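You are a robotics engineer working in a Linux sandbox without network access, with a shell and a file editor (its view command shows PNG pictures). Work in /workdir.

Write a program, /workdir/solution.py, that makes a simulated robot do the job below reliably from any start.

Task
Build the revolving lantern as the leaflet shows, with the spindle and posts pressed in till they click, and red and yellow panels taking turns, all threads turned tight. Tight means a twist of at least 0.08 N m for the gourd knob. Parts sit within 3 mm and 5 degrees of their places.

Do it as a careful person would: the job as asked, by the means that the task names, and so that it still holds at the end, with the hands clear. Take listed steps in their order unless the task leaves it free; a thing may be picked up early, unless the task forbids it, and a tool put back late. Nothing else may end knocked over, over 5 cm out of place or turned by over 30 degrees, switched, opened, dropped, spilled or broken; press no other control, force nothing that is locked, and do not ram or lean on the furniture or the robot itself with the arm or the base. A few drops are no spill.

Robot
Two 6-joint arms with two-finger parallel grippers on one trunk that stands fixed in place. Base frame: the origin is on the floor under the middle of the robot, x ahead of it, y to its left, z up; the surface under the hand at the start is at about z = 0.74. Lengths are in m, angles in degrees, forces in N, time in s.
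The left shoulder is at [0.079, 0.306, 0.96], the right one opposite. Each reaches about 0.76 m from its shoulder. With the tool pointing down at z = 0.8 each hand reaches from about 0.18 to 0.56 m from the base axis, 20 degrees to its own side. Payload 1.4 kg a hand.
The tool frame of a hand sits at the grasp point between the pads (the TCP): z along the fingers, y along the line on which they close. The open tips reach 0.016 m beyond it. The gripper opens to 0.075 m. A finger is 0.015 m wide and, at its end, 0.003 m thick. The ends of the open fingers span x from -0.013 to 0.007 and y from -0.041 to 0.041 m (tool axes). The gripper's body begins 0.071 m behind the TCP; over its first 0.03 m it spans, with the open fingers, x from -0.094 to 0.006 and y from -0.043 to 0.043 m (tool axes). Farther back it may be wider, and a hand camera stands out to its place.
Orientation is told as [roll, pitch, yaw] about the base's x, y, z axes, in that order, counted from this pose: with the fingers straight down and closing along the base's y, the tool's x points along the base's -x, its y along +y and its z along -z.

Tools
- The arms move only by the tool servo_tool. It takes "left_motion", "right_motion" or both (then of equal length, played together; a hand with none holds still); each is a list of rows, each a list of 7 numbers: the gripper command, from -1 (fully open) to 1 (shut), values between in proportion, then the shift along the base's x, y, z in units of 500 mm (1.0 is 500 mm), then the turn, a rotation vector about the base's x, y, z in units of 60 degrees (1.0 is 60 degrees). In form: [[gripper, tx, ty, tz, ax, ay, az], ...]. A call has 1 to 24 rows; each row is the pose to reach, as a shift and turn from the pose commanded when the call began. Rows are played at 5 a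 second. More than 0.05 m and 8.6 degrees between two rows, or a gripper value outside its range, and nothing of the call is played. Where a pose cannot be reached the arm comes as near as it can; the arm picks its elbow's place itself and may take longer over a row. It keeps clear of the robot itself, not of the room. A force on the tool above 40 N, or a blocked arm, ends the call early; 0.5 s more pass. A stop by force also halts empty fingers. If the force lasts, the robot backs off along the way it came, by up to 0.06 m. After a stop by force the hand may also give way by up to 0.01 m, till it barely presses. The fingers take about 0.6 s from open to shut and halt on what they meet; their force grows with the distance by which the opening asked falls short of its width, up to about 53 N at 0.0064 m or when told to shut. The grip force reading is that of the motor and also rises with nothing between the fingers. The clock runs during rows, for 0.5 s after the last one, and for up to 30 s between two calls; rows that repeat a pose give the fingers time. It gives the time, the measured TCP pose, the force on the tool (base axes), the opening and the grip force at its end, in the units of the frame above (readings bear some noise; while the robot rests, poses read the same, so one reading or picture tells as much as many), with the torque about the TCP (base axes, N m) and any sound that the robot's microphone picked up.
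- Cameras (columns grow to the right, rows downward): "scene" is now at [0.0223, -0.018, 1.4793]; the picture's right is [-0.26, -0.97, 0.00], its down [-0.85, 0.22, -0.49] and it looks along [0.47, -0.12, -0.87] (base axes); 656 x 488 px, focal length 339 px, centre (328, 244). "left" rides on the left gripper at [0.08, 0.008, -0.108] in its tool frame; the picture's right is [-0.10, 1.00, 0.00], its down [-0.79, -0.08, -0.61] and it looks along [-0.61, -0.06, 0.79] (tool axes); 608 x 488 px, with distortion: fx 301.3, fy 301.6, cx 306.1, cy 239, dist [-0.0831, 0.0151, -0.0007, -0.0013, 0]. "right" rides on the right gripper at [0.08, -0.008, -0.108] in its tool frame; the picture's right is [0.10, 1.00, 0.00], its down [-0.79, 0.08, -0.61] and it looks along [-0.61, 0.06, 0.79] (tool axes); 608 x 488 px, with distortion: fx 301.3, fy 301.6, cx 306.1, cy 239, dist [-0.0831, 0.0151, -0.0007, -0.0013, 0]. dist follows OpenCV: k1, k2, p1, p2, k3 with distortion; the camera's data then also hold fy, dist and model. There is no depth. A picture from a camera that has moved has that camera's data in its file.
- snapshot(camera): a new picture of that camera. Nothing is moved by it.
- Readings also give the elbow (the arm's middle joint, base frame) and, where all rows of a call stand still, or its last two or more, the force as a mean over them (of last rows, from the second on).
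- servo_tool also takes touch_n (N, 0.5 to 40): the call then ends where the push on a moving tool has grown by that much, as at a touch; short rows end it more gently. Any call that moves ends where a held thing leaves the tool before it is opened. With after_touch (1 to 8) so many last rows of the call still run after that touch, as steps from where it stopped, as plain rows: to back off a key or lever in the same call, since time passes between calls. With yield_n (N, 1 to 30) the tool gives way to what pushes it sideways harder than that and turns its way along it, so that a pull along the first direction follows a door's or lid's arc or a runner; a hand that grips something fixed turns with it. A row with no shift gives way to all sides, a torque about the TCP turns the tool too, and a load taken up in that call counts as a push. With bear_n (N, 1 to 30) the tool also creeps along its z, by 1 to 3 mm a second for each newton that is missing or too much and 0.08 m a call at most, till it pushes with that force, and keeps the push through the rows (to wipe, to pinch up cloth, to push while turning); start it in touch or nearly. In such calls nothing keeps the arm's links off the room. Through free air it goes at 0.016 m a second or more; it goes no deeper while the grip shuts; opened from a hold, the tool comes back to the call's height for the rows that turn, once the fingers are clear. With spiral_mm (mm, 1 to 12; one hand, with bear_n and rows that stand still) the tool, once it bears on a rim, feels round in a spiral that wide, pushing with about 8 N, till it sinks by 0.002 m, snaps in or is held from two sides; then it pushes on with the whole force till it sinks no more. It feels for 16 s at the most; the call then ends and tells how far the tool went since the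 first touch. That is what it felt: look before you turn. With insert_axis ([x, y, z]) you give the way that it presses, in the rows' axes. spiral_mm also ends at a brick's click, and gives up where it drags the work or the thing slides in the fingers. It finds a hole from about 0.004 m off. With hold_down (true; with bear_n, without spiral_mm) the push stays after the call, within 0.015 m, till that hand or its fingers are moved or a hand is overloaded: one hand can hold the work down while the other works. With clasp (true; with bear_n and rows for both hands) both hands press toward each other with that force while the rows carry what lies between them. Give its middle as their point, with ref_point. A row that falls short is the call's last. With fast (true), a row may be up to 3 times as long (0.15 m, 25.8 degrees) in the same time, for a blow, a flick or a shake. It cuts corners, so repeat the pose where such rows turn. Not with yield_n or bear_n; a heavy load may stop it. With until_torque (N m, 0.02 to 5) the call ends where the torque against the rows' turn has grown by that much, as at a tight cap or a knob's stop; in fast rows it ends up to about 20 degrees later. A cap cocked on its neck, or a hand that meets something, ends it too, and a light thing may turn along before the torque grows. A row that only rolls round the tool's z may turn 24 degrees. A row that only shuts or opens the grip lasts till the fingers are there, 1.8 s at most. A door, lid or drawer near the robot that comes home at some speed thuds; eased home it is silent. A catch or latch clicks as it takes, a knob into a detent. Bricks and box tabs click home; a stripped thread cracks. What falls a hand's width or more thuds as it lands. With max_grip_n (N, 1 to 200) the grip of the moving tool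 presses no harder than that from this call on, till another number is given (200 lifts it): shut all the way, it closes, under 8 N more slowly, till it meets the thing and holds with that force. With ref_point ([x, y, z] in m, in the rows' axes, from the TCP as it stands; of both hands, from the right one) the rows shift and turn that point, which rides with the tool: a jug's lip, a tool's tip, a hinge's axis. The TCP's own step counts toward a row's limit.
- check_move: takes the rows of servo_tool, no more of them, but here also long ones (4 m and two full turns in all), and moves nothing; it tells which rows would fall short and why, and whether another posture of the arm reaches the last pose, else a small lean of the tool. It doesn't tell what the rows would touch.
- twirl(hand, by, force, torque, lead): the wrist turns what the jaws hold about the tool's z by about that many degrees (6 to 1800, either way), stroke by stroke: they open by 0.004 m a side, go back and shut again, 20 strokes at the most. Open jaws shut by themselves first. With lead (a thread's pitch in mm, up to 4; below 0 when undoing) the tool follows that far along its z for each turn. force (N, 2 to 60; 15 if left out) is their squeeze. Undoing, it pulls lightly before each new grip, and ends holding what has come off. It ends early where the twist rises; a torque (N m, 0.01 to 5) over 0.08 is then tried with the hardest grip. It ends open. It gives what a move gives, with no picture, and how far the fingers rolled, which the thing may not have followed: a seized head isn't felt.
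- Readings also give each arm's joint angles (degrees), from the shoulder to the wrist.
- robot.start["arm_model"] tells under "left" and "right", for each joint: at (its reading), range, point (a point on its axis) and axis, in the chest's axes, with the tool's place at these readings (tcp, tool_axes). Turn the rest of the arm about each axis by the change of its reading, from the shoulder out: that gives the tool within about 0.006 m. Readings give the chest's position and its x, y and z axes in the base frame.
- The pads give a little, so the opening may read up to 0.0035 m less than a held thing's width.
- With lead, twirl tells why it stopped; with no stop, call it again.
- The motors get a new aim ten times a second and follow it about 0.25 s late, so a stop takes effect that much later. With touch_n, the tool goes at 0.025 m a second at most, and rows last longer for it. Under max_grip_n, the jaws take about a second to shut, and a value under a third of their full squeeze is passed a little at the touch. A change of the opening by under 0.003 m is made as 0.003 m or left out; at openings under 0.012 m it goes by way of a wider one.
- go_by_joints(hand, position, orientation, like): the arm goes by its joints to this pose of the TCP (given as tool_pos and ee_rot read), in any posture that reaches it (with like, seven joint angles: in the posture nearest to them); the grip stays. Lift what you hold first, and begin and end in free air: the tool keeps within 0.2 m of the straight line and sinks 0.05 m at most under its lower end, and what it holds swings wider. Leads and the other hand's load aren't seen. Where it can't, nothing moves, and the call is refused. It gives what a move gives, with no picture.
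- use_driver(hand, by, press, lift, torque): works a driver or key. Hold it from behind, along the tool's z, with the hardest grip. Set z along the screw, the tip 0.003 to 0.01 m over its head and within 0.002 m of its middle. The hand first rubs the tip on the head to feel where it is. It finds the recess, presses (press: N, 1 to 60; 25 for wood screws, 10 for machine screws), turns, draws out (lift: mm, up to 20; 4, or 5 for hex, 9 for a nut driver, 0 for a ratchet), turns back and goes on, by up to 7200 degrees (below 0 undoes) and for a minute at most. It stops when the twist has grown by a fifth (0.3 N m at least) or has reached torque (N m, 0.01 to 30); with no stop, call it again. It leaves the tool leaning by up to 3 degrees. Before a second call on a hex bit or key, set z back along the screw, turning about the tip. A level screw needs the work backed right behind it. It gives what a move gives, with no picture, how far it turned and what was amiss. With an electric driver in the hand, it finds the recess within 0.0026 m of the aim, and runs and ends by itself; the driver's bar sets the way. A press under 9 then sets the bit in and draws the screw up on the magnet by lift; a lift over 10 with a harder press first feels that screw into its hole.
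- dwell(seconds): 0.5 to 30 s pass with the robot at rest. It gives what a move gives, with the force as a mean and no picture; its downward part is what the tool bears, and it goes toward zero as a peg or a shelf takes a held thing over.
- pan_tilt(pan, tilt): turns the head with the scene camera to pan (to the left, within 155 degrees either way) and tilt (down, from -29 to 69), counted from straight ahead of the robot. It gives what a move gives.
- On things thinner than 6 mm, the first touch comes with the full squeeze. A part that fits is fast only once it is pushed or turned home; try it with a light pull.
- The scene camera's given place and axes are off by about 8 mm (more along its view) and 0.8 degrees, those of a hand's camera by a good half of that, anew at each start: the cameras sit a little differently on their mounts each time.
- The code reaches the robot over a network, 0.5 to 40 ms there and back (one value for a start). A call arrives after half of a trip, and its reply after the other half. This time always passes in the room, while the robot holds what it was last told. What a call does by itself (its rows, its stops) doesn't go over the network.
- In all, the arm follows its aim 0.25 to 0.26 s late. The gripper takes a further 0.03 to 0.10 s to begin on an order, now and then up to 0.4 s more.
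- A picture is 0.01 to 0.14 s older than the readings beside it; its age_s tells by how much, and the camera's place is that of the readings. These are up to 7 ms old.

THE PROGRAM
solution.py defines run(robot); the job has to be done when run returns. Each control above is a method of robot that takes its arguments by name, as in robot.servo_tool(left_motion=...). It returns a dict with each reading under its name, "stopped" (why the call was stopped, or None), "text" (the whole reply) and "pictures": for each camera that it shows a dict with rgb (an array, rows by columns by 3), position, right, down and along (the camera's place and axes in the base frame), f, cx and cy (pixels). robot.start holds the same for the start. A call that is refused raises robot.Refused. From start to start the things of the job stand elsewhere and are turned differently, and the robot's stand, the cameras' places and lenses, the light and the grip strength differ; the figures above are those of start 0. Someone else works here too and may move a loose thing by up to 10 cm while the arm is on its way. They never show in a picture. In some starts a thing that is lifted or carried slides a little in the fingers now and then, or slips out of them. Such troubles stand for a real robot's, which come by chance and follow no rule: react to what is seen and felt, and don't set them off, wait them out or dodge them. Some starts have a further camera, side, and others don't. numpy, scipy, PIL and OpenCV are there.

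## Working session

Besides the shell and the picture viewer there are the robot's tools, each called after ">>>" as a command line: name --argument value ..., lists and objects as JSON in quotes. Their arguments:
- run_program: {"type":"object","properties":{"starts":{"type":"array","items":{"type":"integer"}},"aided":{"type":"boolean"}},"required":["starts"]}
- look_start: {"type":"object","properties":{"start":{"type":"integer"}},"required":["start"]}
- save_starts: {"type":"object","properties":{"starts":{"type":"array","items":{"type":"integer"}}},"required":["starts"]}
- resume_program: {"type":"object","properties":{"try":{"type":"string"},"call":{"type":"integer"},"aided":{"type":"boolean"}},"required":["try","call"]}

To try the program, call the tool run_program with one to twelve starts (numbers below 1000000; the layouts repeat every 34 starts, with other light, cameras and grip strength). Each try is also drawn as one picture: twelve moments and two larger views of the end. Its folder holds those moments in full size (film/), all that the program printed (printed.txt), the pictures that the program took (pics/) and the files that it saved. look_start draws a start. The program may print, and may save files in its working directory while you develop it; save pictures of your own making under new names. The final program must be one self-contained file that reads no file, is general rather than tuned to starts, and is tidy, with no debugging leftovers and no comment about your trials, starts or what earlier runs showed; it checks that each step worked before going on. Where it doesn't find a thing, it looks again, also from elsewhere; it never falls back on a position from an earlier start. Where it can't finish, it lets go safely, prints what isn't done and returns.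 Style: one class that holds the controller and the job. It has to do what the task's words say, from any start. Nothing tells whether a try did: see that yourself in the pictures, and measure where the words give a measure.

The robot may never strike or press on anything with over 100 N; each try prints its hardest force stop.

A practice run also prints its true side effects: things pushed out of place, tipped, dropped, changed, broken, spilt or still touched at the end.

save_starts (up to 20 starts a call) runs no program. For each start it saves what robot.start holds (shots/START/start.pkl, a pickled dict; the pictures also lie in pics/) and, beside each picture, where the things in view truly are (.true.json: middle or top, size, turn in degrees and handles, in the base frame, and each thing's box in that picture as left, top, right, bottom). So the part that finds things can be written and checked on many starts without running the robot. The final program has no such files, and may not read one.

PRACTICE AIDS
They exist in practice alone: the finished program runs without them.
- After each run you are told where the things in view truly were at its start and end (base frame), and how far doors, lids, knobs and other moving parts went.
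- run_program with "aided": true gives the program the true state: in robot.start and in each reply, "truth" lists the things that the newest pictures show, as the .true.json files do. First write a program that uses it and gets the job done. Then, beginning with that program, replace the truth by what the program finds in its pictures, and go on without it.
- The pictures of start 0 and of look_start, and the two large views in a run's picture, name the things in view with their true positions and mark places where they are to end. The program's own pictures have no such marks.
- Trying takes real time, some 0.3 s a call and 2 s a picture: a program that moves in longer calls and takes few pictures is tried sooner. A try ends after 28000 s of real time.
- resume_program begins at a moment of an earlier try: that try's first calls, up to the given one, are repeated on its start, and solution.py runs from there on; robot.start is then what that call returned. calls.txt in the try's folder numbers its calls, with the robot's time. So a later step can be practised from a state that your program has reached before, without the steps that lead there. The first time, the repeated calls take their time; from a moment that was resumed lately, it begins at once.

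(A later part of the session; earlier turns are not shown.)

```bash
cd /workdir; sed -n 1,400p src/f_job.py
```

```text
# ---------------------------------------------------------------- the job

ALL_ROUND = np.arange(0, 360, 15)
ON_SIDE = turn(y=90)
LANTERN_SITE = np.array([0.316, -0.048, TABLE])
MOST_SAG = (18 * MM, 4.5)
KNOB_HOME = 34.2 * MM
KNOB_THREAD = 1.0 * MM
KNOB_TWIST = 0.16


def upright(yaws):
    return turn(z=np.asarray(yaws))


def lying(middle, height):
    """Resting poses of a thing on its side, from the heights (mm) of its middle and of its axis."""
    return upright(ALL_ROUND) @ shift(-middle * MM, 0, height * MM) @ ON_SIDE


# For each kind of thing: the region (x0, x1, y0, y1) and the resting poses it is looked for in.
WHOLE_TABLE = (0.15, 0.8, -0.8, 0.5)
SEARCH = {
    "base": ((0.2, 0.65, -0.4, 0.35), upright(range(-30, 30, 10))),
    "post rack": ((0.35, 0.65, -0.1, 0.6), upright([0])),
    "panel rack": ((0.35, 0.65, -0.65, 0.05), upright([0])),
    "crown": ((0.15, 0.7, -0.3, 0.6), upright(range(0, 60, 8))),
    "rotor": (WHOLE_TABLE, np.r_[upright([0]), lying(25, 52)[::2]]),
    "leaflet": ((0.45, 0.85, -0.45, 0.45), upright(range(-32, 33, 4))),
    "ring": (WHOLE_TABLE, upright(range(0, 120, 20))),
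    "knob": (WHOLE_TABLE, np.r_[lying(16, 14), upright([0])]),
    "spindle": (WHOLE_TABLE, lying(55, 5.9)),
    "post": (WHOLE_TABLE, lying(78, 9.1) @ turn(z=30)),
    "panel": (WHOLE_TABLE, lying(62, 1.5) @ turn(z=90)),
}


def grasps(height, yaws, pitches, width, opening, approach, lift=30, back=0, at=(0, 0), rest=np.eye(4),
           ranked=True, presses=False):
    """Ways to take a part, coming down on it; if ranked, the first pitch is best. Lengths are in mm.

    The yaws and pitches are those of the hand while the part is turned as rest has it.
    """
    yaw, pitch = grid(yaws, pitches)
    inset = shift((-pitch / 6).clip(0, 4) * MM, 0, -np.resize(back, len(pitch)) * MM)
    poses = shift(*np.r_[at, height] * MM) @ inverse(rest) @ tool_pose((0, 0, 0), yaw, pitch) @ inset
    return Record(poses=poses, costs=ranked * abs(pitch - pitches[0]) / 10, width=width * MM,
                  opening=opening * MM, approach=approach * MM, lift=lift * MM, presses=presses)


GRASPS = {
    "base": grasps(36.5, ALL_ROUND, (0, -10, -20), 22, 50, 35, 10),
    "spindle": grasps(113, (-30, -15, 0, 15, 30), (-22, -15, -30, -38), 4.3, 21, 42, 42, presses=True),
    "ring": grasps(19, ALL_ROUND, (18, 22), 56, 75, 45),
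    "rotor": grasps(70, ALL_ROUND, (-5, -15, -25, -35, 5), 16.4, 50, 36),
    "post": grasps(128, CORNERS, (-20, -10, -27, -34), 18, 30, 55, 55, presses=True),
    "panel": grasps(113, (0, 180), (-25, -18, -12, -32, -40, -46, -52), 3, 22, 40, 40,
                    back=(0, 0, 0, 0, -5, -9, -12)),
    "crown": grasps(28, ALL_ROUND, (-10, 0, -20, -30), 29.2, 56, 45),
    "knob": grasps(23, ALL_ROUND, (-14,), 28, 50, 34),
}
SLANTS = (-52, -55, 47, 50, 54)
LEANS = (0, -15, 15, -25, 30, -31, -36, -41)

# Ways to take a part that lies on its side so that the same hold can set it upright.
RIGHTING = {
    "spindle": grasps(78, (0, 180), SLANTS, 11.8, 30, 40, back=17, ranked=False, presses=True),
    "rotor": grasps(68, (0, 180), SLANTS, 16.4, 44, 40, ranked=False),
    "post": grasps(118, (-30, 150), SLANTS, 19.4, 40, 40, back=13, ranked=False, presses=True),
    "knob": grasps(15, (0, 180), (-52, -54, 47, 49), 28, 48, 40, back=8, ranked=False),
}

# Ways to take a part that is badly placed, only to set it down again at a better spot.
FETCHING = {
    "spindle": [grasps(52, (0, 180), LEANS, 11.8, 30, 40, back=14, rest=ON_SIDE, ranked=False)],
    "ring": [grasps(20, ALL_ROUND, (0, -15, -25, -35), 56, 75, 45)]
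    + [grasps(25, range(0, 360, 8), (-20, 0, -30, -38, -44), 10, 24, 40, back=9, at=candle)
       for candle in polygon(CANDLE_RADIUS, 3)],
    "post": [grasps(height, (0, 180), LEANS, 19.4, 40, 40, back=11, rest=ON_SIDE @ turn(z=30), ranked=False)
             for height in (78, 35, 121)],
    "knob": [grasps(15, (0, 180), LEANS, 28, 44, 40, back=11, rest=ON_SIDE, ranked=False),
             grasps(21.8, (90, -90), LEANS, 43.6, 58, 40, back=11, rest=ON_SIDE, ranked=False)],
}


def fitting(height, hover, clear, entry, yaws=ALL_ROUND, radius=0.0, clicks=False):
    """How a part goes on: its seats, and the heights (mm) over them where it arrives, is free and enters."""
    return Record(seats=shift(radius, 0, height * MM) @ upright(yaws), hover=hover * MM,
                  clear=clear * MM, entry=entry * MM, clicks=clicks)


FITTINGS = {
    "spindle": fitting(18.3, 42, 14.7, 14.7, clicks=True),
    "ring": fitting(18, 146, 126, 15),
    "rotor": fitting(77.7, 88, 66, 18),
    "post": fitting(18.5, 50, 13.2, 13.2, CORNERS + 30, SOCKET_RADIUS, clicks=True),
    "panel": fitting(31.8, 152, 134, 128, (90, -90), APOTHEM * MM),
    "crown": fitting(159.7, 42, 15, 15, CORNERS),
    "knob": fitting(39.7, 22, 4, 4),
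}
RACK_FITTING = fitting(0, 45, 19, 19)
IN_SEAT = doubt_of(2.0, 2.0)


def strain(joints):
    """A cost that grows toward the joints' limits, and is infinite close to them."""
    margin = joint_margin(joints)
    return np.where(margin > 3, ((18 - margin).clip(0) / 10) ** 2 + (joints[..., 5] / 100) ** 2, np.inf)


def crowding(room):
    """A cost that grows as the room round the hand shrinks, and is infinite when none is left."""
    return np.where(room > 0.0015, ((0.016 - room).clip(0) / 0.008) ** 2, np.inf)


def push_costs(hand, joints):
    """A cost for each firm push that the robot would refuse to give at these joint angles."""
    costs = 0
    for force, cost in ((24, 30), (30, 5), (36, 2)):
        pushed = pushing(hand, joints, force)
        costs += cost * ((joint_margin(pushed) < 3) | (trunk_room(hand, pushed, 0.02) < 0.004))
    return costs


def screened(hulls, eyes, targets):
    """Whether a hull lies in the line of sight from each eye to its target."""
    return gaps_to(hulls, np.linspace(eyes, targets, 16, axis=-2)[..., :-2, :], 0, 0.003).min(-1) < 0.002


def out_of_view(eyes, targets):
    """Whether each target is off the picture of a hand's camera, or behind its open fingers."""
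    across, down, depth = np.moveaxis(carry(inverse(eyes), targets), -1, 0)
    return (abs(down) > 0.68 * depth) | ((abs(across) > 0.23 * depth) & (down > -0.15 * depth))


def parked(hand):
    return tool_pose((0.2, 0.53 * SIDE[hand], 1.0), 45 * SIDE[hand], -10)


def raised(pose, height):
    return shift(z=height) @ pose


def apart(pose, other):
    return np.linalg.norm(pose[..., :3, 3] - other[..., :3, 3], axis=-1)


def is_parked(arm):
    return apart(arm.tool.pose, parked(arm.name)) < 0.05


def tally(things):
    """How many edge points of these things the last fit has found, and how many were in view."""
    return np.sum([(thing.count, thing.total) for thing in things], axis=0)


def agrees(things):
    """Whether the last fit has found these things, but for one at most that may have been moved."""
    whole = tally(things)
    rests = [whole - tally([thing for thing in things if rides_on(thing, root)])
             for root in things if root.parent is None and root.seen < 0.25]
    return whole[0] > 0.4 * whole[1] or any(count > 0.55 * total > 40 for count, total in rests)


def offset_from(seat, thing):
    return (placed(thing) - placed(seat))[:3, 3]


def holding_at(arm, seat, height=0.0):
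    """Where the arm's tool stands when its load is this high over a seat."""
    return raised(placed(seat), height) @ inverse(arm.grip.pose @ arm.load.pose)


def lose(thing, seats):
    """Gives up a thing's place; it may yet be found in one of these seats, if it was right over it."""
    thing.haunts = [seat for seat in seats
                    if seat.parent is not None and np.hypot(*offset_from(seat, thing)[:2]) < 0.01]
    hang(thing, None)
    thing.known = False


def turning_poses(arm, knob):
    """The longest clockwise turn that the hand can make on the knob in a place; 2 degrees apart."""
    poses = shift(*placed(knob)[:3, 3]) @ upright(np.arange(300, -300, -2.0)) @ GRASPS["knob"].poses[0]
    able = joint_margin(joints_for(arm, poses)) > 6
    if not able.any():
        raise RuntimeError(f"the {arm.name} hand can't turn the knob")
    runs = np.split(np.arange(len(poses)), np.flatnonzero(np.diff(able)) + 1)
    return poses[max(runs, key=lambda run: able[run].sum())]


class LanternBuilder:
    """Controls the two arms and does the job. A step that goes wrong raises RuntimeError."""

    def __init__(self, robot):
        self.robot = robot
        self.arms = {hand: make_arm(hand, robot.start) for hand in SIDE}
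        self.kit = make_kit()
        self.base = self.kit["base"]
        self.generator = np.random.default_rng(0)
        self.redness = {f"panel {k + 1}": 0.0 for k in range(6)}
        self.fitting, self.pressed_in = None, set()
        self.note(robot.start)

    # ------------------------------------------------------------ moving

    def note(self, reply):
        """Takes over the readings of a reply."""
        self.reply = reply
        if any(word in str(reply.get("heard")) for word in ("snap", "click")):
            self.pressed_in.add(self.fitting)
        for hand, arm in self.arms.items():
            arm.width = reply[hand + "_gripper_width"]
            arm.tool.solids = finger_solids(arm.width)
            set_reading(arm, read_pose(reply, hand))
        return reply

    def can_play(self, arm, commands):
        return "fall short" not in self.robot.check_move(**as_rows(arm, commands))["text"]

    def servo(self, arm, commands, **options):
        """Plays these commanded poses as rows; returns whether all of them were played."""
        for first in range(0, len(commands), 24):
            part = commands[first:first + 24]
            reply = self.note(self.robot.servo_tool(**as_rows(arm, part), **options))
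            stopped = reply["stopped"] or any("out of reach" in key for key in reply)
            arm.command, arm.sag = (arm.read, np.zeros((2, 3))) if stopped else (part[-1], arm.sag)
            self.check_load(arm)
            if stopped:
                return False
        return True

    def check_load(self, arm):
        thing = arm.load
        if thing is not None and arm.width < 0.3 * arm.plan.ways.width:
            arm.load = None
            lose(thing, arm.plan.seats)
            raise RuntimeError(f"the {thing.name} has slipped out of the fingers")

    def move(self, arm, *poses, pace=1.0, rest=0, touching=False, **options):
        """Moves the tool in straight lines through true poses, then rests for some rows.

        Unless something may be touching, what the arm stays behind is taken as its sag.
        """
        commands = [arm.command]
        for pose in poses:
            commands += in_steps(np.array([commands[-1], stepped(reading_for(arm, pose), arm.sag)]), pace)
        done = self.servo(arm, commands[1:] + commands[-1:] * rest, **options)
        if not touching:
            self.learn_sag(arm, 0.8)
        return done

    def learn_sag(self, arm, share):
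        """Takes what the arm stays behind its command as its sag, unless it is too much for free air."""
        lag = step_between(arm.read, arm.command)
        if (np.linalg.norm(lag, axis=1) > MOST_SAG).any():
            arm.sag = np.zeros((2, 3))
            self.servo(arm, in_steps(np.array([arm.command, arm.read])))
            raise RuntimeError(f"something holds up the {arm.name} hand")
        arm.sag += share * (lag - arm.sag)

    def free_route(self, arm, pose, opening):
        """Joint angles by which the arm gets to a pose, clear of everything known; or None."""
        goal, other, width = joints_for(arm, pose), self.other(arm), max(arm.width, opening)
        hulls = arm_hulls(other, other.joints)
        if joint_margin(goal) < 0 or gaps_to(hulls, *arm_balls(arm, goal, width, arm.load)).min() <= 0:
            return None
        return find_route(arm, goal, hulls + self.hulls(arm.tool), width)

    def try_travel(self, arm, pose, opening=0.0):
        """Takes the tool to a pose, opening empty fingers on the way; False if no way is free."""
        route = self.free_route(arm, pose, opening)
        if route is None:
            return False
        if opening and arm.load is None:
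            arm.opening = opening
        commands = [arm.command]
        for start, end in zip(route, route[1:]):
            reads = links(arm.name, np.linspace(start, end, 24)[1:])[-1]
            commands += in_steps(np.array(commands[-1:] + [stepped(read, arm.sag) for read in reads]))
        if not self.servo(arm, commands[1:] + commands[-1:]):
            raise RuntimeError(f"the {arm.name} hand was stopped on its way")
        self.learn_sag(arm, 0.5)
        return True

    def travel(self, arm, pose, opening=0.0):
        """Takes the tool to a pose; if the arms are in each other's way, they are parked first."""
        for aside in ([], [self.other(arm)], [arm, self.other(arm)]):
            cleared = all(self.try_travel(each, parked(each.name)) for each in aside)
            if cleared and self.try_travel(arm, pose, opening):
                return
        raise RuntimeError(f"the {arm.name} hand finds no free way")

    def settle(self, arm, pose, point=(0, 0, 0), tolerance=0.0005, tries=4):
        """Corrects the tool till a point that rides with it stands over its place."""
        for _ in range(tries):
            miss = carry(pose, point) - carry(arm.tool.pose, point)
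            if np.hypot(*miss[:2]) < tolerance and abs(miss[2]) < 0.002:
                break
            self.move(arm, pose)

    def set_jaws(self, arm, opening, **options):
        arm.opening = opening
        self.servo(arm, [arm.command], **options)

    def park(self, arm):
        if not is_parked(arm):
            self.travel(arm, parked(arm.name))

    def other(self, arm):
        return self.arms["left" if arm.name == "right" else "right"]

    def empty_hands(self, y):
        """The arms that hold nothing, the one nearer to this side first."""
        arms = [arm for arm in self.arms.values() if arm.load is None]
        return sorted(arms, key=lambda arm: -SIDE[arm.name] * y)

    def things(self):
        """The things whose places are known."""
        return [thing for thing in self.kit.values() if is_known(thing)]

    def family(self, root):
        return [root] + [thing for thing in self.kit.values()
                         if thing is not root and rides_on(thing, root)]

    def hulls(self, but=None):
        return hulls_of(thing for thing in self.things() if not rides_on(thing, but))

    # ------------------------------------------------------------ seeing

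    def hand_view(self, arm):
        picture = self.robot.snapshot(camera=arm.name)["pictures"][arm.name]
        return make_view(picture, arm.eye, [each.tool for each in self.arms.values()] + self.things())

    def scene_view(self):
        picture = self.robot.snapshot(camera="scene")["pictures"]["scene"]
        eye = frame(camera_pose(picture), doubt=doubt_of([6, 6, 10], 0.6))
        view = make_view(picture, eye, self.things())
        fit([(view, view.bodies)], [eye], search=True)
        return view

    def look(self, arm, *loose, watched=False):
        """Takes a picture with the hand's camera and corrects the arm, its load and the things.

        When watched, the other hand's picture of the same moment is fitted along with it.
        """
        arms = [arm, self.other(arm)] if watched else [arm]
        views = [self.hand_view(each) for each in arms]
        if not self.explain(arms, views, loose):
            for each in arms:
                each.tool.doubt = each.tool.doubt + play_of(each)
            self.explain(arms, views, loose)
        return views[0]

    def explain(self, arms, views, loose):
        """Fits the arms and the things to their views; keeps the fit, and says so, if it agrees with them."""
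        arm = arms[0]
        around = [thing for thing in self.things() if thing.kind not in ("trunk", "leaflet")
                  and not any(rides_on(thing, each.grip) for each in self.arms.values())]
        movable = [thing for thing in around if thing.parent is None or any(thing is it for it in loose)]
        free = [each.tool for each in arms] + movable
        priors = [item.pose.copy() for item in free]
        rough_fit(views[0], around, [arm.tool] + movable)
        for watcher, view in zip(arms[1:], views[1:]):
            rough_fit(view, around, [watcher.tool])
        held, gripped, slid = [], [], []
        if arm.load is not None:
            fit([(view, around) for view in views], free, priors, reaches=(4, 2.5))
            held, gripped, slid = [arm.load], [arm.grip], [self.find_load(arm, views)]
        covariance = fit([(view, around + held) for view in views], free + gripped, priors + slid)
        if agrees(around):
            for k, each in enumerate(arms):
                learn_faults(each, covariance[6 * k:6 * k + 6, 6 * k:6 * k + 6])
        else:
            for item, prior in zip(free + gripped, priors + slid):
                item.pose = prior
        return agrees(around)

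    def find_load(self, arm, views):
        """Fits the load in the fingers, also as if it had slid or tipped; returns where it is expected there."""
        grip, load, sights = arm.grip, arm.load, [(view, [arm.load]) for view in views[::-1]]
        before, doubt, down = grip.pose, grip.doubt, -placed(grip)[2, :3] * (1, 0, 1)
        fit(sights, [grip], search=True, reaches=(4, 2.5, 2))
        in_view, fits = load.total, [((load.count + 20) * load.seen, grip.pose, before)]
        for drop, tilt, grip.doubt in SLIDES:
            grip.pose = before @ shift(*drop * MM * down) @ turn(y=tilt)
            fit(sights, [grip], search=True, reaches=(4, 2.5, 2))
            slide = to_twist(inverse(before) @ grip.pose)
            merit = (min(load.count, load.seen * in_view) + 20) * load.seen
            fits.append((merit / (1.1 + 0.1 * np.linalg.norm(slide / spread(15, 5))), grip.pose,
                         before @ from_twist(slide * (1, 0, 1, 0, tilt != 0, 0))))
        _, grip.pose, expected = max(fits, key=lambda entry: entry[0])
        grip.doubt = doubt
        return expected

    def confirm(self, arm, thing, watched=False):
        """Looks, and makes sure that a thing, and all loose things in plain view, are where they were."""
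        place = frame(thing.pose, thing.parent)
```

```bash
cd /workdir; sed -n 400,730p src/f_job.py
```

```text
        place = frame(thing.pose, thing.parent)
        view = self.look(arm, thing, watched=watched)
        missing = thing.count < 0.25 * thing.total - 5
        for root in self.things():
            if root.parent is None and root.kind in GRASPS:
                (count, total), needed, pose = tally(self.family(root)), rides_on(thing, root), root.pose
                if count <= 0.5 * total if needed else count < 0.25 * total > 25:
                    moved = self.find(view, root, pose) and apart(pose, root.pose) > 0.004
                    if moved and (needed or root.seen > 0.5) or needed and not root.known:
                        raise RuntimeError(f"the {root.name} is not where it was")
                    root.pose, root.known = pose, True
        if missing and thing.parent is not None:
            lose(thing, [place])
            raise RuntimeError(f"the {thing.name} is not seen in its place")

    def go_to_see(self, arm, targets, hulls, distances, worker=None):
        """Takes the hand to where its camera sees these points; returns whether it gets there.

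        If the other hand is to work there at a pose, the view goes past it, best from the side.
        """
        uniform, count, screens = self.generator.uniform, 12000, self.hulls()
        poses = tool_pose((0, 0, 0), uniform(-180, 180, count), uniform(-45, 10, count))
        sights = np.c_[uniform(-0.55, -0.2, count), uniform(-0.35, 0.35, count), np.ones(count)]
        sights = np.einsum("nij,nj->ni", poses[:, :3, :3], sights)
        sights /= np.linalg.norm(sights, axis=1, keepdims=True)
        distance = uniform(*distances, count)
        eyes = targets.mean(0) - distance[:, None] * sights
        poses[:, :3, 3] = eyes - poses[:, :3, :3] @ arm.eye.pose[:3, 3]
        joints = solve(arm.name, poses)
        costs = strain(joints) + 10 * distance + joint_distance(arm.joints, joints)
        if worker is not None:
            costs += 4 * (sights @ turn(z=heading(worker))[:3, 0]) ** 2 + 4 * sights[:, 2] ** 2
            screens += hulls_of([Record(parent=None, pose=worker, hulls=[HAND_HULL])])
        able = np.isfinite(costs) & (outreach(joints) > 0.1) & (poses[:, 0, 3] > 0.13)
        poses, eyes, joints = poses[able], eyes[able], joints_for(arm, poses[able])
        unseen = out_of_view(poses @ arm.eye.pose, targets) | screened(screens, eyes[:, None], targets)
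        room = clearance(arm, joints, hulls, FULL_OPENING)
        costs = costs[able] + strain(joints) + 8 * unseen.mean(1) + crowding(room - 0.024)
        for _ in range(6):
            if np.isfinite(costs).any():
                best = costs.argmin()
                if self.try_travel(arm, poses[best], FULL_OPENING):
                    return True
                costs[joint_distance(joints, joints[best]) < 0.1] = np.inf
        return False

    def inspect(self, targets, *loose, arm=None):
        """Looks at these points from a distance; returns the view, or None if no hand can."""
        for arm in [arm] if arm else self.empty_hands(targets[:, 1].mean()):
            self.park(self.other(arm))
            if self.go_to_see(arm, targets, self.hulls(), (0.26, 0.45)):
                return self.look(arm, *loose)
        return None

    def watch(self, arm, poses, target):
        """Brings the other hand, if it can, to see from the side what this one does at the last pose."""
        watcher, hulls = self.other(arm), self.hulls()
        for pose in [arm.tool.pose, *poses]:
            for rise in (0, 0.08):
                hulls += arm_hulls(arm, joints_for(arm, raised(pose, rise)))
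        targets = target + np.outer((0, 0.025, 0.05), UP)
        if not self.go_to_see(watcher, targets, hulls, (0.24, 0.5), poses[-1]):
            self.park(watcher)

    def find(self, view, thing, near=None):
        """Looks for a thing in this view, all over the table or near a pose; returns whether it is found."""
        (region, rests), bodies = SEARCH[thing.kind], self.family(thing)
        before = thing.pose
        if thing is self.base:
            rests = turn(z=heading(before)) @ rests
        if thing.kind == "panel rack" and not any(self.redness.values()):
            view = red_as_yellow(view)
        if near is not None:
            region = np.repeat(near[:2, 3], 2) + (-0.13, 0.13, -0.13, 0.13)
        guesses = locate(view, bodies, region, rests, 0.008 if thing.kind == "leaflet" else 0.004)
        others = [body for body in view.bodies if not rides_on(body, thing)]
        view.bodies[:], fits = others + bodies, []
        for score, pose in guesses[:6]:
            if score >= 0.7 * guesses[0][0]:
                thing.pose = pose
                thing.doubt = on_table(thing, 5, 5)
                fit([(view, bodies)], [thing], search=True, reaches=(4, 3, 2))
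                fits.append((thing.seen * thing.count * np.sqrt(score), thing.seen, score, thing.pose))
        _, thing.seen, score, thing.pose = max(fits, key=lambda entry: entry[0])
        thing.doubt = on_table(thing)
        thing.known = score > 0.2 and (thing.seen > 0.3 or thing.kind == "leaflet")
        if not thing.known:
            thing.pose, view.bodies[:] = before, others
        return thing.known

    def sort_panels(self, view):
        """Adds what a view shows of the panels' colours; the three reddest count as red."""
        for name in self.redness:
            self.redness[name] += redness(view, self.kit[name])
        for rank, name in enumerate(sorted(self.redness, key=self.redness.get)):
            self.kit[name].solids[1].colour = "yellow" if rank < 3 else "red"

    def calibrate(self, arm):
        """Finds where the hand's camera truly sits, from how it sees the fingers before two backgrounds."""
        self.park(arm)
        views = [make_view(reply["pictures"][arm.name], arm.eye, [arm.tool])
                 for reply in (self.robot.start, self.robot.snapshot(camera=arm.name))]
        sights, fits = [(fingers_only(view), [arm.tool]) for view in views], []
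        for depth in (-16, -8, 0, 8, 16):
            arm.eye.pose = arm.mount @ shift(z=depth * MM)
            fit(sights, [arm.eye], search=True)
            fit(sights, [arm.eye], [arm.mount])
            fits.append((arm.tool.seen, arm.eye.pose))
        seen, arm.eye.pose = max(fits, key=lambda entry: entry[0])
        if seen < 0.4:
            raise RuntimeError(f"the {arm.name} camera does not make out its fingers")

    def survey(self):
        """Finds the things on the table from the head, and ties each arm's readings to them."""
        for arm in self.arms.values():
            self.calibrate(arm)
        view = self.scene_view()
        for name in ("base", "post rack", "panel rack", "crown", "rotor", "leaflet", "ring", "knob"):
            self.find(view, self.kit[name])
        self.sort_panels(view)
        bodies = [thing for thing in self.things() if thing.kind != "trunk"]
        roots = [thing for thing in bodies if thing.parent is None]
        for thing in roots:
            thing.doubt = 25 * thing.doubt
        fit([(view, bodies)], [view.eye] + roots, reaches=(3, 2, 2))
        for thing in roots:
            thing.doubt = thing.doubt / 25
        for name in ("base", "post rack", "panel rack"):
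            self.seek(self.kit[name])
        for arm in self.arms.values():
            view = self.inspect(self.base.pose[None, :3, 3], arm=arm)
            if view is not None:
                self.sort_panels(view)

    def seek(self, thing):
        """Makes sure that a thing's place is known: from the head, else from the hands."""
        thing = lineage(thing)[-1]
        if is_known(thing):
            return
        for seat in thing.haunts:
            thing.parent, thing.pose, thing.doubt = seat.parent, seat.pose, IN_SEAT
            middle = carry(placed(thing), thing.skin.mean(0))
            if self.inspect(middle[None], thing) is not None and thing.seen > 0.4:
                return
            lose(thing, [])
        for arm in self.arms.values():
            self.park(arm)
        view = self.scene_view()
        if not self.find(view, thing):
            self.scan(thing, view)

    def scan(self, thing, overview):
        """Searches the table patch by patch, first where the thing was and where the head can't see."""
        cells = np.column_stack(grid(np.arange(0.2, 0.7, 0.02), np.arange(-0.7, 0.5, 0.02), TABLE + 0.01))
        x, y, _ = carry(inverse(self.kit["leaflet"].pose), cells).T
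        cells = cells[((x < -0.02) | (abs(y) > 0.21) | (not is_known(self.kit["leaflet"])))
                      & (gaps_to(self.hulls(), cells, 0) > 0.015)]
        odds = np.where(in_sight(overview, cells), 0.03, 1) * np.where(cells[:, 1] < 0, 1, 0.2)
        odds += 3 * (np.linalg.norm(cells - thing.pose[:3, 3], axis=1) < 0.08)
        close = np.linalg.norm(cells - cells[:, None], axis=2) < 0.065
        for _ in range(14):
            patch = close[(close @ odds).argmax()]
            targets = cells[patch & (odds > 0.3 * odds[patch].max())]
            view = self.inspect(targets)
            odds[patch] *= 0.5
            if view is not None:
                if self.find(view, thing, shift(*targets.mean(0))):
                    return
                odds[in_sight(view, cells) & (abs(cells - targets.mean(0)) < 0.12).all(1)] *= 0.2
        raise RuntimeError(f"the {thing.name} is nowhere to be seen")

    # ------------------------------------------------------------ planning

    def reach_costs(self, arm, poses, holds, ways, height, hulls, pressed=False):
        """What it costs the arm to come down from a height, for each pose of a thing and each hold."""
        tools = (poses[:, None] @ holds).reshape(-1, 4, 4)
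        able = np.flatnonzero(joint_margin(solve(arm.name, tools)) > -3)
        costs = np.full(len(tools), np.inf)
        if len(able):
            joints = np.array([joints_for(arm, raised(tools[able], rise)) for rise in (0, height / 3, height)])
            strains = strain(joints).max(0)
            able, joints = able[np.isfinite(strains)], joints[:, np.isfinite(strains)]
            costs[able] = strains[np.isfinite(strains)]
        if len(able):
            room = np.min([clearance(arm, row, hulls, ways.opening) for row in joints], 0)
            eyes = (tools[able] @ arm.eye.pose)[:, :3, 3]
            costs[able] += crowding(room) + screened(hulls, eyes, poses[able // len(holds), :3, 3] + 0.02 * UP)
            costs[able] += push_costs(arm.name, joints[0]) if pressed else 0
        return costs.reshape(len(poses), -1)

    def lift_for(self, thing, pose, ways):
        """How high a thing has to be lifted from this pose to come free."""
        in_lantern = thing is not self.base and np.hypot(*(pose - placed(self.base))[:2, 3]) < 0.1
        return FITTINGS[thing.kind].clear + 0.012 if in_lantern else ways.lift

    def plans(self, thing, starts, goals, hover, ways, goal_costs=0.0):
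        """For each start, the best hand, grasp and goal for taking a thing to one of the goals."""
        hulls, best = self.hulls(thing), [Record(cost=np.inf)] * len(starts)
        rise, hover = np.maximum([self.lift_for(thing, starts[0], ways), hover], ways.approach)
        for arm in self.empty_hands(0):
            picks = ways.costs + self.reach_costs(arm, starts, ways.poses, ways, rise, hulls)
            usable = np.flatnonzero(np.isfinite(picks).any(0))
            if not len(usable):
                continue
            places = self.reach_costs(arm, goals, ways.poses[usable], ways, hover, hulls, ways.presses).T
            places += goal_costs
            for start, totals in enumerate(picks[:, usable] + places.min(1)):
                k = totals.argmin()
                if totals[k] < best[start].cost:
                    best[start] = Record(cost=totals[k], arm=arm, ways=ways, grasp=ways.poses[usable[k]],
                                         goal=places[k].argmin())
        return best

    def plan(self, thing, goals, hover, ways, goal_costs=0.0):
        return self.plans(thing, placed(thing)[None], goals, hover, ways, goal_costs)[0]

    def free_spots(self, thing, rests):
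        """Resting poses for a small thing at a few roomy spots in the easy reach of the nearer hand."""
        side = 1 if placed(thing)[1, 3] > 0.05 else -1
        x, y = grid(np.arange(0.24, 0.42, 0.02), np.arange(0.12, 0.46, 0.02) if side > 0
                    else np.arange(-0.66, -0.2, 0.02))
        room = gaps_to(self.hulls(thing), np.c_[x, y, 0 * x + 0.78], 0, 0.12)
        merits = (np.minimum(room, np.hypot(x - LANTERN_SITE[0], y - LANTERN_SITE[1]) - 0.13)
                  - 0.3 * abs(np.hypot(x - 0.06, y - 0.3 * side) - 0.3))
        spots = []
        for _ in range(3):
            k = merits.argmax()
            spots.append(shift(x[k], y[k], TABLE) @ rests)
            merits[np.hypot(x - x[k], y - y[k]) < 0.05] = -np.inf
        return np.concatenate(spots)

    def prepare(self, thing, goals, hover, goal_costs=0.0):
        """Plans a thing's way to one of the goals; one that lies badly is first fetched nearer."""
        ways = (GRASPS if lean(placed(thing)) < 45 else RIGHTING).get(thing.kind)
        if ways is None:
            raise RuntimeError(f"the fingers can't take the {thing.name} as it lies")
        plan = self.plan(thing, goals, hover, ways, goal_costs)
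        if plan.cost > 9 and thing.parent is None and thing.kind in FETCHING:
            x, y, _ = carry(thing.pose, thing.skin.mean(0))
            spots = self.free_spots(thing, upright(ALL_ROUND[::2]) @ shift(-x, -y, -TABLE) @ thing.pose)
            onward = np.array([each.cost for each in self.plans(thing, spots, goals, hover, ways, goal_costs)])
            detour = min((self.plan(thing, spots, 0.03, others, onward) for others in FETCHING[thing.kind]),
                         key=lambda each: each.cost)
            if np.isfinite(detour.cost) and onward[detour.goal] < plan.cost - 2:
                self.relocate(thing, detour, spots[detour.goal])
                plan = self.plan(thing, goals, hover, ways, goal_costs)
        if not np.isfinite(plan.cost):
            raise RuntimeError(f"no hand can bring the {thing.name} to its place")
        return plan

    # ------------------------------------------------------------ taking and placing

    def take(self, thing, plan):
        """Takes hold of a thing and lifts it clear of what it stood in."""
        arm, ways = plan.arm, plan.ways
        self.travel(arm, raised(placed(thing) @ plan.grasp, ways.approach), ways.opening)
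        self.confirm(arm, thing)
        goal = placed(thing) @ plan.grasp
        self.settle(arm, raised(goal, ways.approach - 0.006), tolerance=0.0015, tries=2)
        self.move(arm, raised(goal, 0.003), pace=0.5)
        self.confirm(arm, thing)
        self.settle(arm, placed(thing) @ plan.grasp, tolerance=0.001, tries=3)
        self.set_jaws(arm, 0.0)
        if not 0.3 * ways.width < arm.width < ways.width + 0.004:
            self.withdraw(arm, ways.opening, ways.approach)
            raise RuntimeError(f"the fingers have missed the {thing.name}")
        lift = self.lift_for(thing, placed(thing), ways)
        plan.seats = [frame(thing.pose, thing.parent)]
        arm.grip.pose, arm.load, arm.plan = np.eye(4), thing, plan
        arm.grip.doubt = ROUND_IN_GRIP if thing.kind == "knob" else IN_GRIP
        hang(thing, arm.grip)
        offset = to_twist(thing.pose @ plan.grasp) * (1, 0, 1, 0, 1, 0)
        thing.pose = from_twist(offset) @ inverse(plan.grasp)
        self.move(arm, raised(arm.tool.pose, lift), pace=0.4, rest=1)

    def withdraw(self, arm, opening, rise):
        self.set_jaws(arm, opening)
        self.move(arm, raised(arm.tool.pose, rise), pace=0.7)

    def let_go(self, arm, seat, rise=0.0):
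        """Leaves the load in a seat, and looks whether it stays there."""
        thing, ways = arm.load, arm.plan.ways
        thing.parent, thing.pose, thing.known, arm.load = seat.parent, seat.pose, True, None
        thing.doubt = on_table(thing) if seat.parent is None else IN_SEAT
        self.withdraw(arm, ways.opening, max(ways.approach, rise))
        self.confirm(arm, thing, watched=seat.parent is not None)

    def set_down(self, arm, pose, rest=None):
        """Lowers the load at a pose till the table bears it; from there it may tip into a resting pose."""
        spot = frame(pose)
        self.travel(arm, holding_at(arm, spot, arm.plan.ways.lift))
        self.move(arm, holding_at(arm, spot, 0.002), pace=0.3, rest=1, touching=True)
        for depth in np.arange(0.002, 0.03, 0.004):
            before = self.height(arm, spot)
            self.move(arm, holding_at(arm, spot, -depth), touching=True)
            if self.height(arm, spot) > before - 0.0015:
                break
        self.move(arm, holding_at(arm, spot, self.height(arm, spot)), touching=True)
        self.let_go(arm, frame(shift(*offset_from(spot, arm.load)[:2]) @ (pose if rest is None else rest)))

    def relocate(self, thing, plan, pose, rest=None):
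        self.park(self.other(plan.arm))
        self.take(thing, plan)
        self.set_down(plan.arm, pose, rest)

    def put_back(self, arm):
        """Returns the load to where it was taken from."""
        seat = arm.plan.seats[0]
        if seat.parent is None:
            self.set_down(arm, seat.pose)
        else:
            way = FITTINGS[arm.load.kind] if seat.parent is self.base else RACK_FITTING
            self.enter(arm, seat, way)
            self.lower(arm, seat)
            self.let_go(arm, seat)

    def free_hands(self):
        for arm in self.arms.values():
            if arm.load is not None:
                self.put_back(arm)

    def hand_over(self, thing, poses, angles):
        """Leaves a part in a free place of the lantern, if the other hand does better from there."""
        way, ways, base = FITTINGS[thing.kind], GRASPS[thing.kind], self.base
        goals = base.pose @ poses
        direct = self.plan(thing, goals, way.hover, ways).cost
        stops = np.concatenate([turn(z=angle) @ way.seats for angle in angles])
        for part in self.family(base)[1:]:
            stops = stops[apart(stops, part.pose) > 0.015]
        if direct > 12:
            onward = np.array([each.cost for each in self.plans(thing, base.pose @ stops, goals, way.hover, ways)])
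```

```bash
cd /workdir; sed -n 730,1031p src/f_job.py
```

```text
            onward = np.array([each.cost for each in self.plans(thing, base.pose @ stops, goals, way.hover, ways)])
            plan = self.plan(thing, base.pose @ stops, way.hover, ways, onward)
            if plan.cost < direct - 3:
                seat = frame(stops[plan.goal], base)
                self.take(thing, plan)
                self.enter(plan.arm, seat, way)
                if not way.clicks:
                    self.lower(plan.arm, seat)
                self.let_go(plan.arm, seat)

    def fetch(self, thing, parent, poses, hover):
        """Takes a part, unless it is in hand; returns the arm and the seat that it reaches best."""
        goals = placed(parent) @ poses
        for arm in self.arms.values():
            if arm.load is thing:
                hold, ways = inverse(arm.grip.pose @ thing.pose)[None], arm.plan.ways
                costs = self.reach_costs(arm, goals, hold, ways, hover, self.hulls(thing), ways.presses)
                if np.isfinite(costs.min()):
                    return arm, frame(poses[costs.argmin()], parent)
            if arm.load is not None:
                self.put_back(arm)
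        plan = self.prepare(thing, goals, hover)
        self.take(thing, plan)
        return plan.arm, frame(poses[plan.goal], parent)

    def enter(self, arm, seat, way, poses=()):
        """Brings the load over its seat, with the other hand watching, and finds the way in."""
        thing = arm.load
        arm.plan.seats[1:] = [seat]
        poses = [*poses, holding_at(arm, seat, way.clear), holding_at(arm, seat)]
        mouth = raised(placed(seat), way.entry)[:3, 3]
        self.watch(arm, poses, mouth)
        self.travel(arm, holding_at(arm, seat, way.hover))
        if is_parked(self.other(arm)):
            self.watch(arm, poses, mouth)
        self.confirm(arm, lineage(seat)[-1], watched=True)
        if way.clear > way.entry + 0.002:
            self.settle(arm, holding_at(arm, seat, way.clear + 0.008), tolerance=0.0015, tries=2)
        for aside in ((0, 0), (0, 0), (1.2, 0), (-0.6, 1), (-0.6, -1)):
            aim = frame(shift(*np.multiply(aside, MM)) @ seat.pose, seat.parent)
            self.move(arm, holding_at(arm, aim, way.entry + 0.008), pace=0.5)
            self.look(arm, seat.parent, watched=True)
            self.settle(arm, holding_at(arm, aim, way.entry + 0.004), (arm.grip.pose @ thing.pose)[:3, 3])
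            for depth in (0.009, 0.013):
                self.move(arm, holding_at(arm, aim, max(way.entry - depth, -0.003)), pace=0.08, touching=True)
                if self.height(arm, seat) < max(way.entry - 0.0045, 0.0018):
                    return
        raise RuntimeError(f"the {thing.name} does not go in")

    def height(self, arm, seat):
        return offset_from(seat, arm.load)[2]

    def lower(self, arm, seat):
        """Lowers the load, which has entered, till it rests in its seat."""
        self.move(arm, holding_at(arm, seat, -0.004), pace=0.35, rest=1, touching=True)
        if abs(self.height(arm, seat)) > 0.0022:
            self.look(arm, watched=True)
            self.move(arm, holding_at(arm, seat, -0.008), pace=0.2, rest=1, touching=True)
            if self.height(arm, seat) > 0.003:
                raise RuntimeError(f"the {arm.load.name} does not go home")
            self.move(arm, holding_at(arm, seat, -0.001), touching=True)

    def press(self, arm, seat):
        """Pushes the load, which has entered, harder and harder till it clicks in.

        Each push eases off within its call, so that a click can't fall between two calls.
        """
        name = arm.load.name
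        self.move(arm, holding_at(arm, seat, -0.004), pace=0.35, rest=1, touching=True)
        aim = reading_for(arm, holding_at(arm, seat))
        for force in range(14, 44, 4):
            if self.height(arm, seat) < -0.014:
                raise RuntimeError(f"the {name} has missed its socket")
            aim[2, 3] = arm.read[2, 3]
            joints = np.array([pushing(arm.name, solve(arm.name, aim), push) for push in (force, force - 8)])
            hard, eased = (stepped(pose, arm.sag) for pose in links(arm.name, joints)[-1])
            rows = in_steps(np.array([arm.command, hard]), 0.4) + [hard] * 2 + in_steps(np.array([hard, eased]))
            if name in self.pressed_in or not (self.can_play(arm, rows) and self.servo(arm, rows)):
                break
        self.move(arm, holding_at(arm, seat, self.height(arm, seat).clip(0)), pace=0.6, touching=True)
        if name not in self.pressed_in and not self.is_fast(arm, seat):
            raise RuntimeError(f"the {name} does not click in")
        self.pressed_in.add(name)

    def is_fast(self, arm, seat):
        """Tries with a light pull whether the load is locked in its seat."""
        before = self.height(arm, seat)
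        self.move(arm, holding_at(arm, seat, before + 0.016), pace=0.3, rest=1, touching=True)
        fast = self.height(arm, seat) < before + 0.0055
        if fast:
            self.move(arm, holding_at(arm, seat, before), pace=0.5, touching=True)
        return fast

    # ------------------------------------------------------------ the leaflet's steps

    def place_base(self):
        """Sets the base down where the hands reach all of its sides well."""
        base = self.base
        if base.parent is not None:
            self.free_hands()
        x, y = np.c_[base.pose[:2, 3], grid(np.arange(0.3, 0.46, 0.01), np.arange(-0.2, 0.11, 0.01))]
        skews = wrap(np.arctan2(y + 0.3, x - 0.06) / DEG - heading(base.pose), 60)
        sites = shift(x, y, TABLE) @ turn(z=heading(base.pose) + skews)
        costs = ((apart(sites, shift(*LANTERN_SITE)) / 0.022) ** 2
                 + crowding(gaps_to(self.hulls(base), sites[:, :3, 3] + 0.02 * UP, 0.118)))
        if costs[0] + (skews[0] / 3) ** 2 > costs.min() + 1.5:
            self.free_hands()
            best = np.argsort(costs)[:6]
            plan = self.prepare(base, sites[best], 0.01, costs[best])
            self.relocate(base, plan, sites[best[plan.goal]])

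    def mount(self, name, angle=0):
        """Puts a part on the lantern, at an angle round its axis."""
        thing, self.fitting = self.kit[name], name
        way = FITTINGS[thing.kind]
        poses, middle = turn(z=angle) @ way.seats, shift(z=thing.skin[:, 2].mean())

        def sits():
            return thing.parent is self.base and (
                name in self.pressed_in if way.clicks else apart(poses[0] @ middle, thing.pose @ middle) < 0.003)

        self.seek(self.base)
        self.seek(thing)
        if name == "spindle" and thing.parent is not self.base:
            self.place_base()
        if thing.kind in ("post", "panel") and thing.parent is self.kit[thing.kind + " rack"]:
            self.hand_over(thing, poses, angle + CORNERS)
        if not sits():
            arm, seat = self.fetch(thing, self.base, poses, way.hover)
            self.enter(arm, seat, way)
            (self.press if way.clicks else self.lower)(arm, seat)
            self.let_go(arm, seat, way.clear + 0.01 if name == "ring" else 0)
            if not sits():
                lose(thing, [seat])
                raise RuntimeError(f"the {name} does not seem to sit right")
        thing.pose = poses[abs(wrap(heading(poses) - heading(thing.pose))).argmin()]

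    def study_panels(self):
        """Takes a closer look at the colours of the panels, and at how each leans in the rack."""
        panels = [self.kit[name] for name in self.redness]
        view = self.inspect(np.array([carry(placed(panel), 0.1 * UP) for panel in panels]), *panels)
        if view is not None:
            self.sort_panels(view)

    def deal_panels(self):
        """The panels, each with the side of the lantern that suits it best: red ones first, hard ones early."""
        names, way = sorted(self.redness, key=self.redness.get, reverse=True), FITTINGS["panel"]
        costs = np.array([[self.plan(self.kit[name], self.base.pose @ turn(z=angle) @ way.seats,
                                     way.hover, GRASPS["panel"]).cost for angle in CORNERS + 30]
                          for name in names]).clip(max=100)
        deals = [red + yellow for first in (0, 1) for red in permutations(range(first, 6, 2))
                 for yellow in permutations(range(1 - first, 6, 2))]
        best = min(deals, key=lambda sides: (costs[range(6), sides] ** 2).sum())
        order = sorted(range(6), key=lambda k: (k // 3, -costs[k, best[k]]))
        return [(names[k], CORNERS[best[k]] + 30) for k in order]

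    def stand_knob(self):
        """Sets the knob up on the table, so that it can be taken from above."""
        knob = self.kit["knob"]
        self.free_hands()
        self.seek(knob)
        if knob.parent is not None:
            return
        view = self.inspect(knob.pose[None, :3, 3])
        if view is not None and not self.find(view, knob, knob.pose):
            raise RuntimeError("the knob is not where it was")
        if lean(knob.pose) > 45:
            tilt, yaw = grid((-10, 10), ALL_ROUND)
            goals = self.free_spots(knob, shift(z=0.002) @ upright(yaw) @ turn(y=tilt))
            plan = self.prepare(knob, goals, 0.03)
            self.relocate(knob, plan, goals[plan.goal], shift(*goals[plan.goal][:2, 3], TABLE))
            if lean(knob.pose) > 45:
                raise RuntimeError("the knob has fallen over")

    def clear_site(self):
        """Takes the knob away from where the lantern will stand in the way of the hands."""
        knob = self.kit["knob"]
        if is_known(knob) and np.linalg.norm(placed(knob)[:3, 3] - LANTERN_SITE) < 0.25:
            self.stand_knob()

    def start_knob(self):
        """Sets the knob on the crown's stud; it is left in the fingers, ready to be turned."""
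        knob, crown, way = self.kit["knob"], self.kit["crown"], FITTINGS["knob"]
        if not any(arm.load is knob for arm in self.arms.values()):
            self.stand_knob()
        if knob.parent is not crown:
            arm, seat = self.fetch(knob, crown, way.seats, way.hover)
            poses = turning_poses(arm, seat)
            seat.pose = seat.pose @ turn(z=heading(poses[0]) - heading(holding_at(arm, seat)))
            self.enter(arm, seat, way, poses[::-25])
            knob.parent, knob.pose, arm.load = crown, seat.pose, None

    def screw_knob(self):
        """Turns the knob on, stroke by stroke with a light grip, till it is tight on the crown."""
        knob, crown = self.kit["knob"], self.kit["crown"]
        self.seek(self.base)
        if knob.parent is not crown:
            self.start_knob()
        arm = min(self.arms.values(), key=lambda arm: apart(arm.tool.pose, placed(knob)))
        drags = []
        for count in range(1, 25):
            poses = turning_poses(arm, knob)
            if apart(poses[0], arm.tool.pose) > 0.01:
                self.travel(arm, raised(poses[0], 0.034), 0.046)
                self.confirm(arm, self.base, watched=True)
                self.move(arm, poses[0], pace=0.4)
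                continue
            self.set_jaws(arm, 0.0, max_grip_n=10)
            free = self.move(arm, *raised(poses[::-8][::-1], -0.002), pace=2.2, touching=True,
                             fast=True, until_torque=0.12)
            if free:
                drags.append(self.reply[arm.name + "_moment"][2])
            tight = not free and self.tighten(arm, np.median(drags + [0.05]))
            self.set_jaws(arm, 0.046)
            reached = np.linalg.norm(poses - arm.tool.pose, axis=(1, 2)).argmin()
            knob.pose = raised(knob.pose, -KNOB_THREAD * reached / 180)
            if tight:
                self.move(arm, raised(arm.tool.pose, 0.03), pace=0.6)
            else:
                self.move(arm, *poses[:reached + 1:12][::-1], pace=3.15, rest=1, fast=True)
            if tight or count % 3 == 1:
                knob.doubt = doubt_of([0.3, 0.3, 2.0], 0.1)
                self.confirm(arm, knob, watched=True)
                knob.pose = shift(z=knob.pose[2, 3])
            if tight:
                if knob.pose[2, 3] > KNOB_HOME + 0.0025:
                    raise RuntimeError("the knob binds above its seat")
                return
        raise RuntimeError("the knob does not come tight")

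    def tighten(self, arm, drag):
        """Twists the knob on with a firm grip; returns whether it takes the twist beyond the drag."""
        self.set_jaws(arm, 0.0, max_grip_n=40)
        start, twists = raised(arm.command, -0.004), [0.0]
        for angle in range(1, 20):
            if not self.servo(arm, [stepped(start, (0 * UP, -angle * UP))]):
                break
            twists.append(self.reply[arm.name + "_moment"][2] - drag)
            if np.mean(twists[-2:]) > KNOB_TWIST:
                arm.command = raised(arm.command, 0.004)
                return True
        return False

    # ------------------------------------------------------------ the whole job

    def back_off(self):
        """Lifts the hands, with what they hold, straight out of whatever they are near."""
        for arm in self.arms.values():
            if arm.load is None and arm.opening == 0:
                self.set_jaws(arm, max(arm.width + 0.018, 0.02))
            for _ in range(5):
                if clearance(arm, arm.joints, self.hulls(arm.tool), arm.width, arm.load) > 0.012:
                    break
                self.move(arm, raised(arm.tool.pose, 0.035), pace=0.5)

    def attempt(self, step, *arguments, tries=6):
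        """Does a step, starting it afresh when something goes wrong; returns whether it is done."""
        for count in range(tries):
            try:
                if count:
                    self.back_off()
                step(*arguments)
                return True
            except (RuntimeError, self.robot.Refused) as trouble:
                print(f"Trouble: {trouble}.")
        return False

    def clear_hands(self):
        """Puts back what is still held and takes the hands away from the work."""
        for arm in self.arms.values():
            if arm.load is not None and not self.attempt(self.put_back, arm, tries=2) and arm.load is not None:
                self.attempt(self.lay_down, arm, tries=2)
        for arm in self.arms.values():
            self.attempt(self.park, arm, tries=3)

    def lay_down(self, arm):
        """Leaves the load on a free spot of the table."""
        self.set_down(arm, self.free_spots(arm.load, upright([heading(placed(arm.load))]))[0])

    def steps(self):
        """The job in the leaflet's order: what each step is to achieve, and how it is done."""
        yield "the parts are found", self.survey
        self.attempt(self.clear_site, tries=2)
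        for name in ("spindle", "ring", "rotor"):
            yield f"the {name} is fitted", self.mount, name
        for k, angle in enumerate(sorted(CORNERS, key=lambda angle: (self.base.pose @ turn(z=angle))[1, 0])):
            yield f"post {k + 1} is pressed in", self.mount, f"post {k + 1}", angle
        self.attempt(self.study_panels, tries=2)
        for name, angle in self.deal_panels():
            yield f"all {self.kit[name].solids[1].colour} panels are fitted", self.mount, name, angle
        yield "the crown is fitted", self.mount, "crown"
        yield "the knob is screwed tight", self.screw_knob

    def build(self):
        for aim, *step in self.steps():
            if not self.attempt(*step):
                self.attempt(self.back_off, tries=2)
                self.clear_hands()
                print(f"Not done: the job has stopped before {aim}; the later steps are left, too.")
                return
        self.clear_hands()
        print("The lantern is built.")
```

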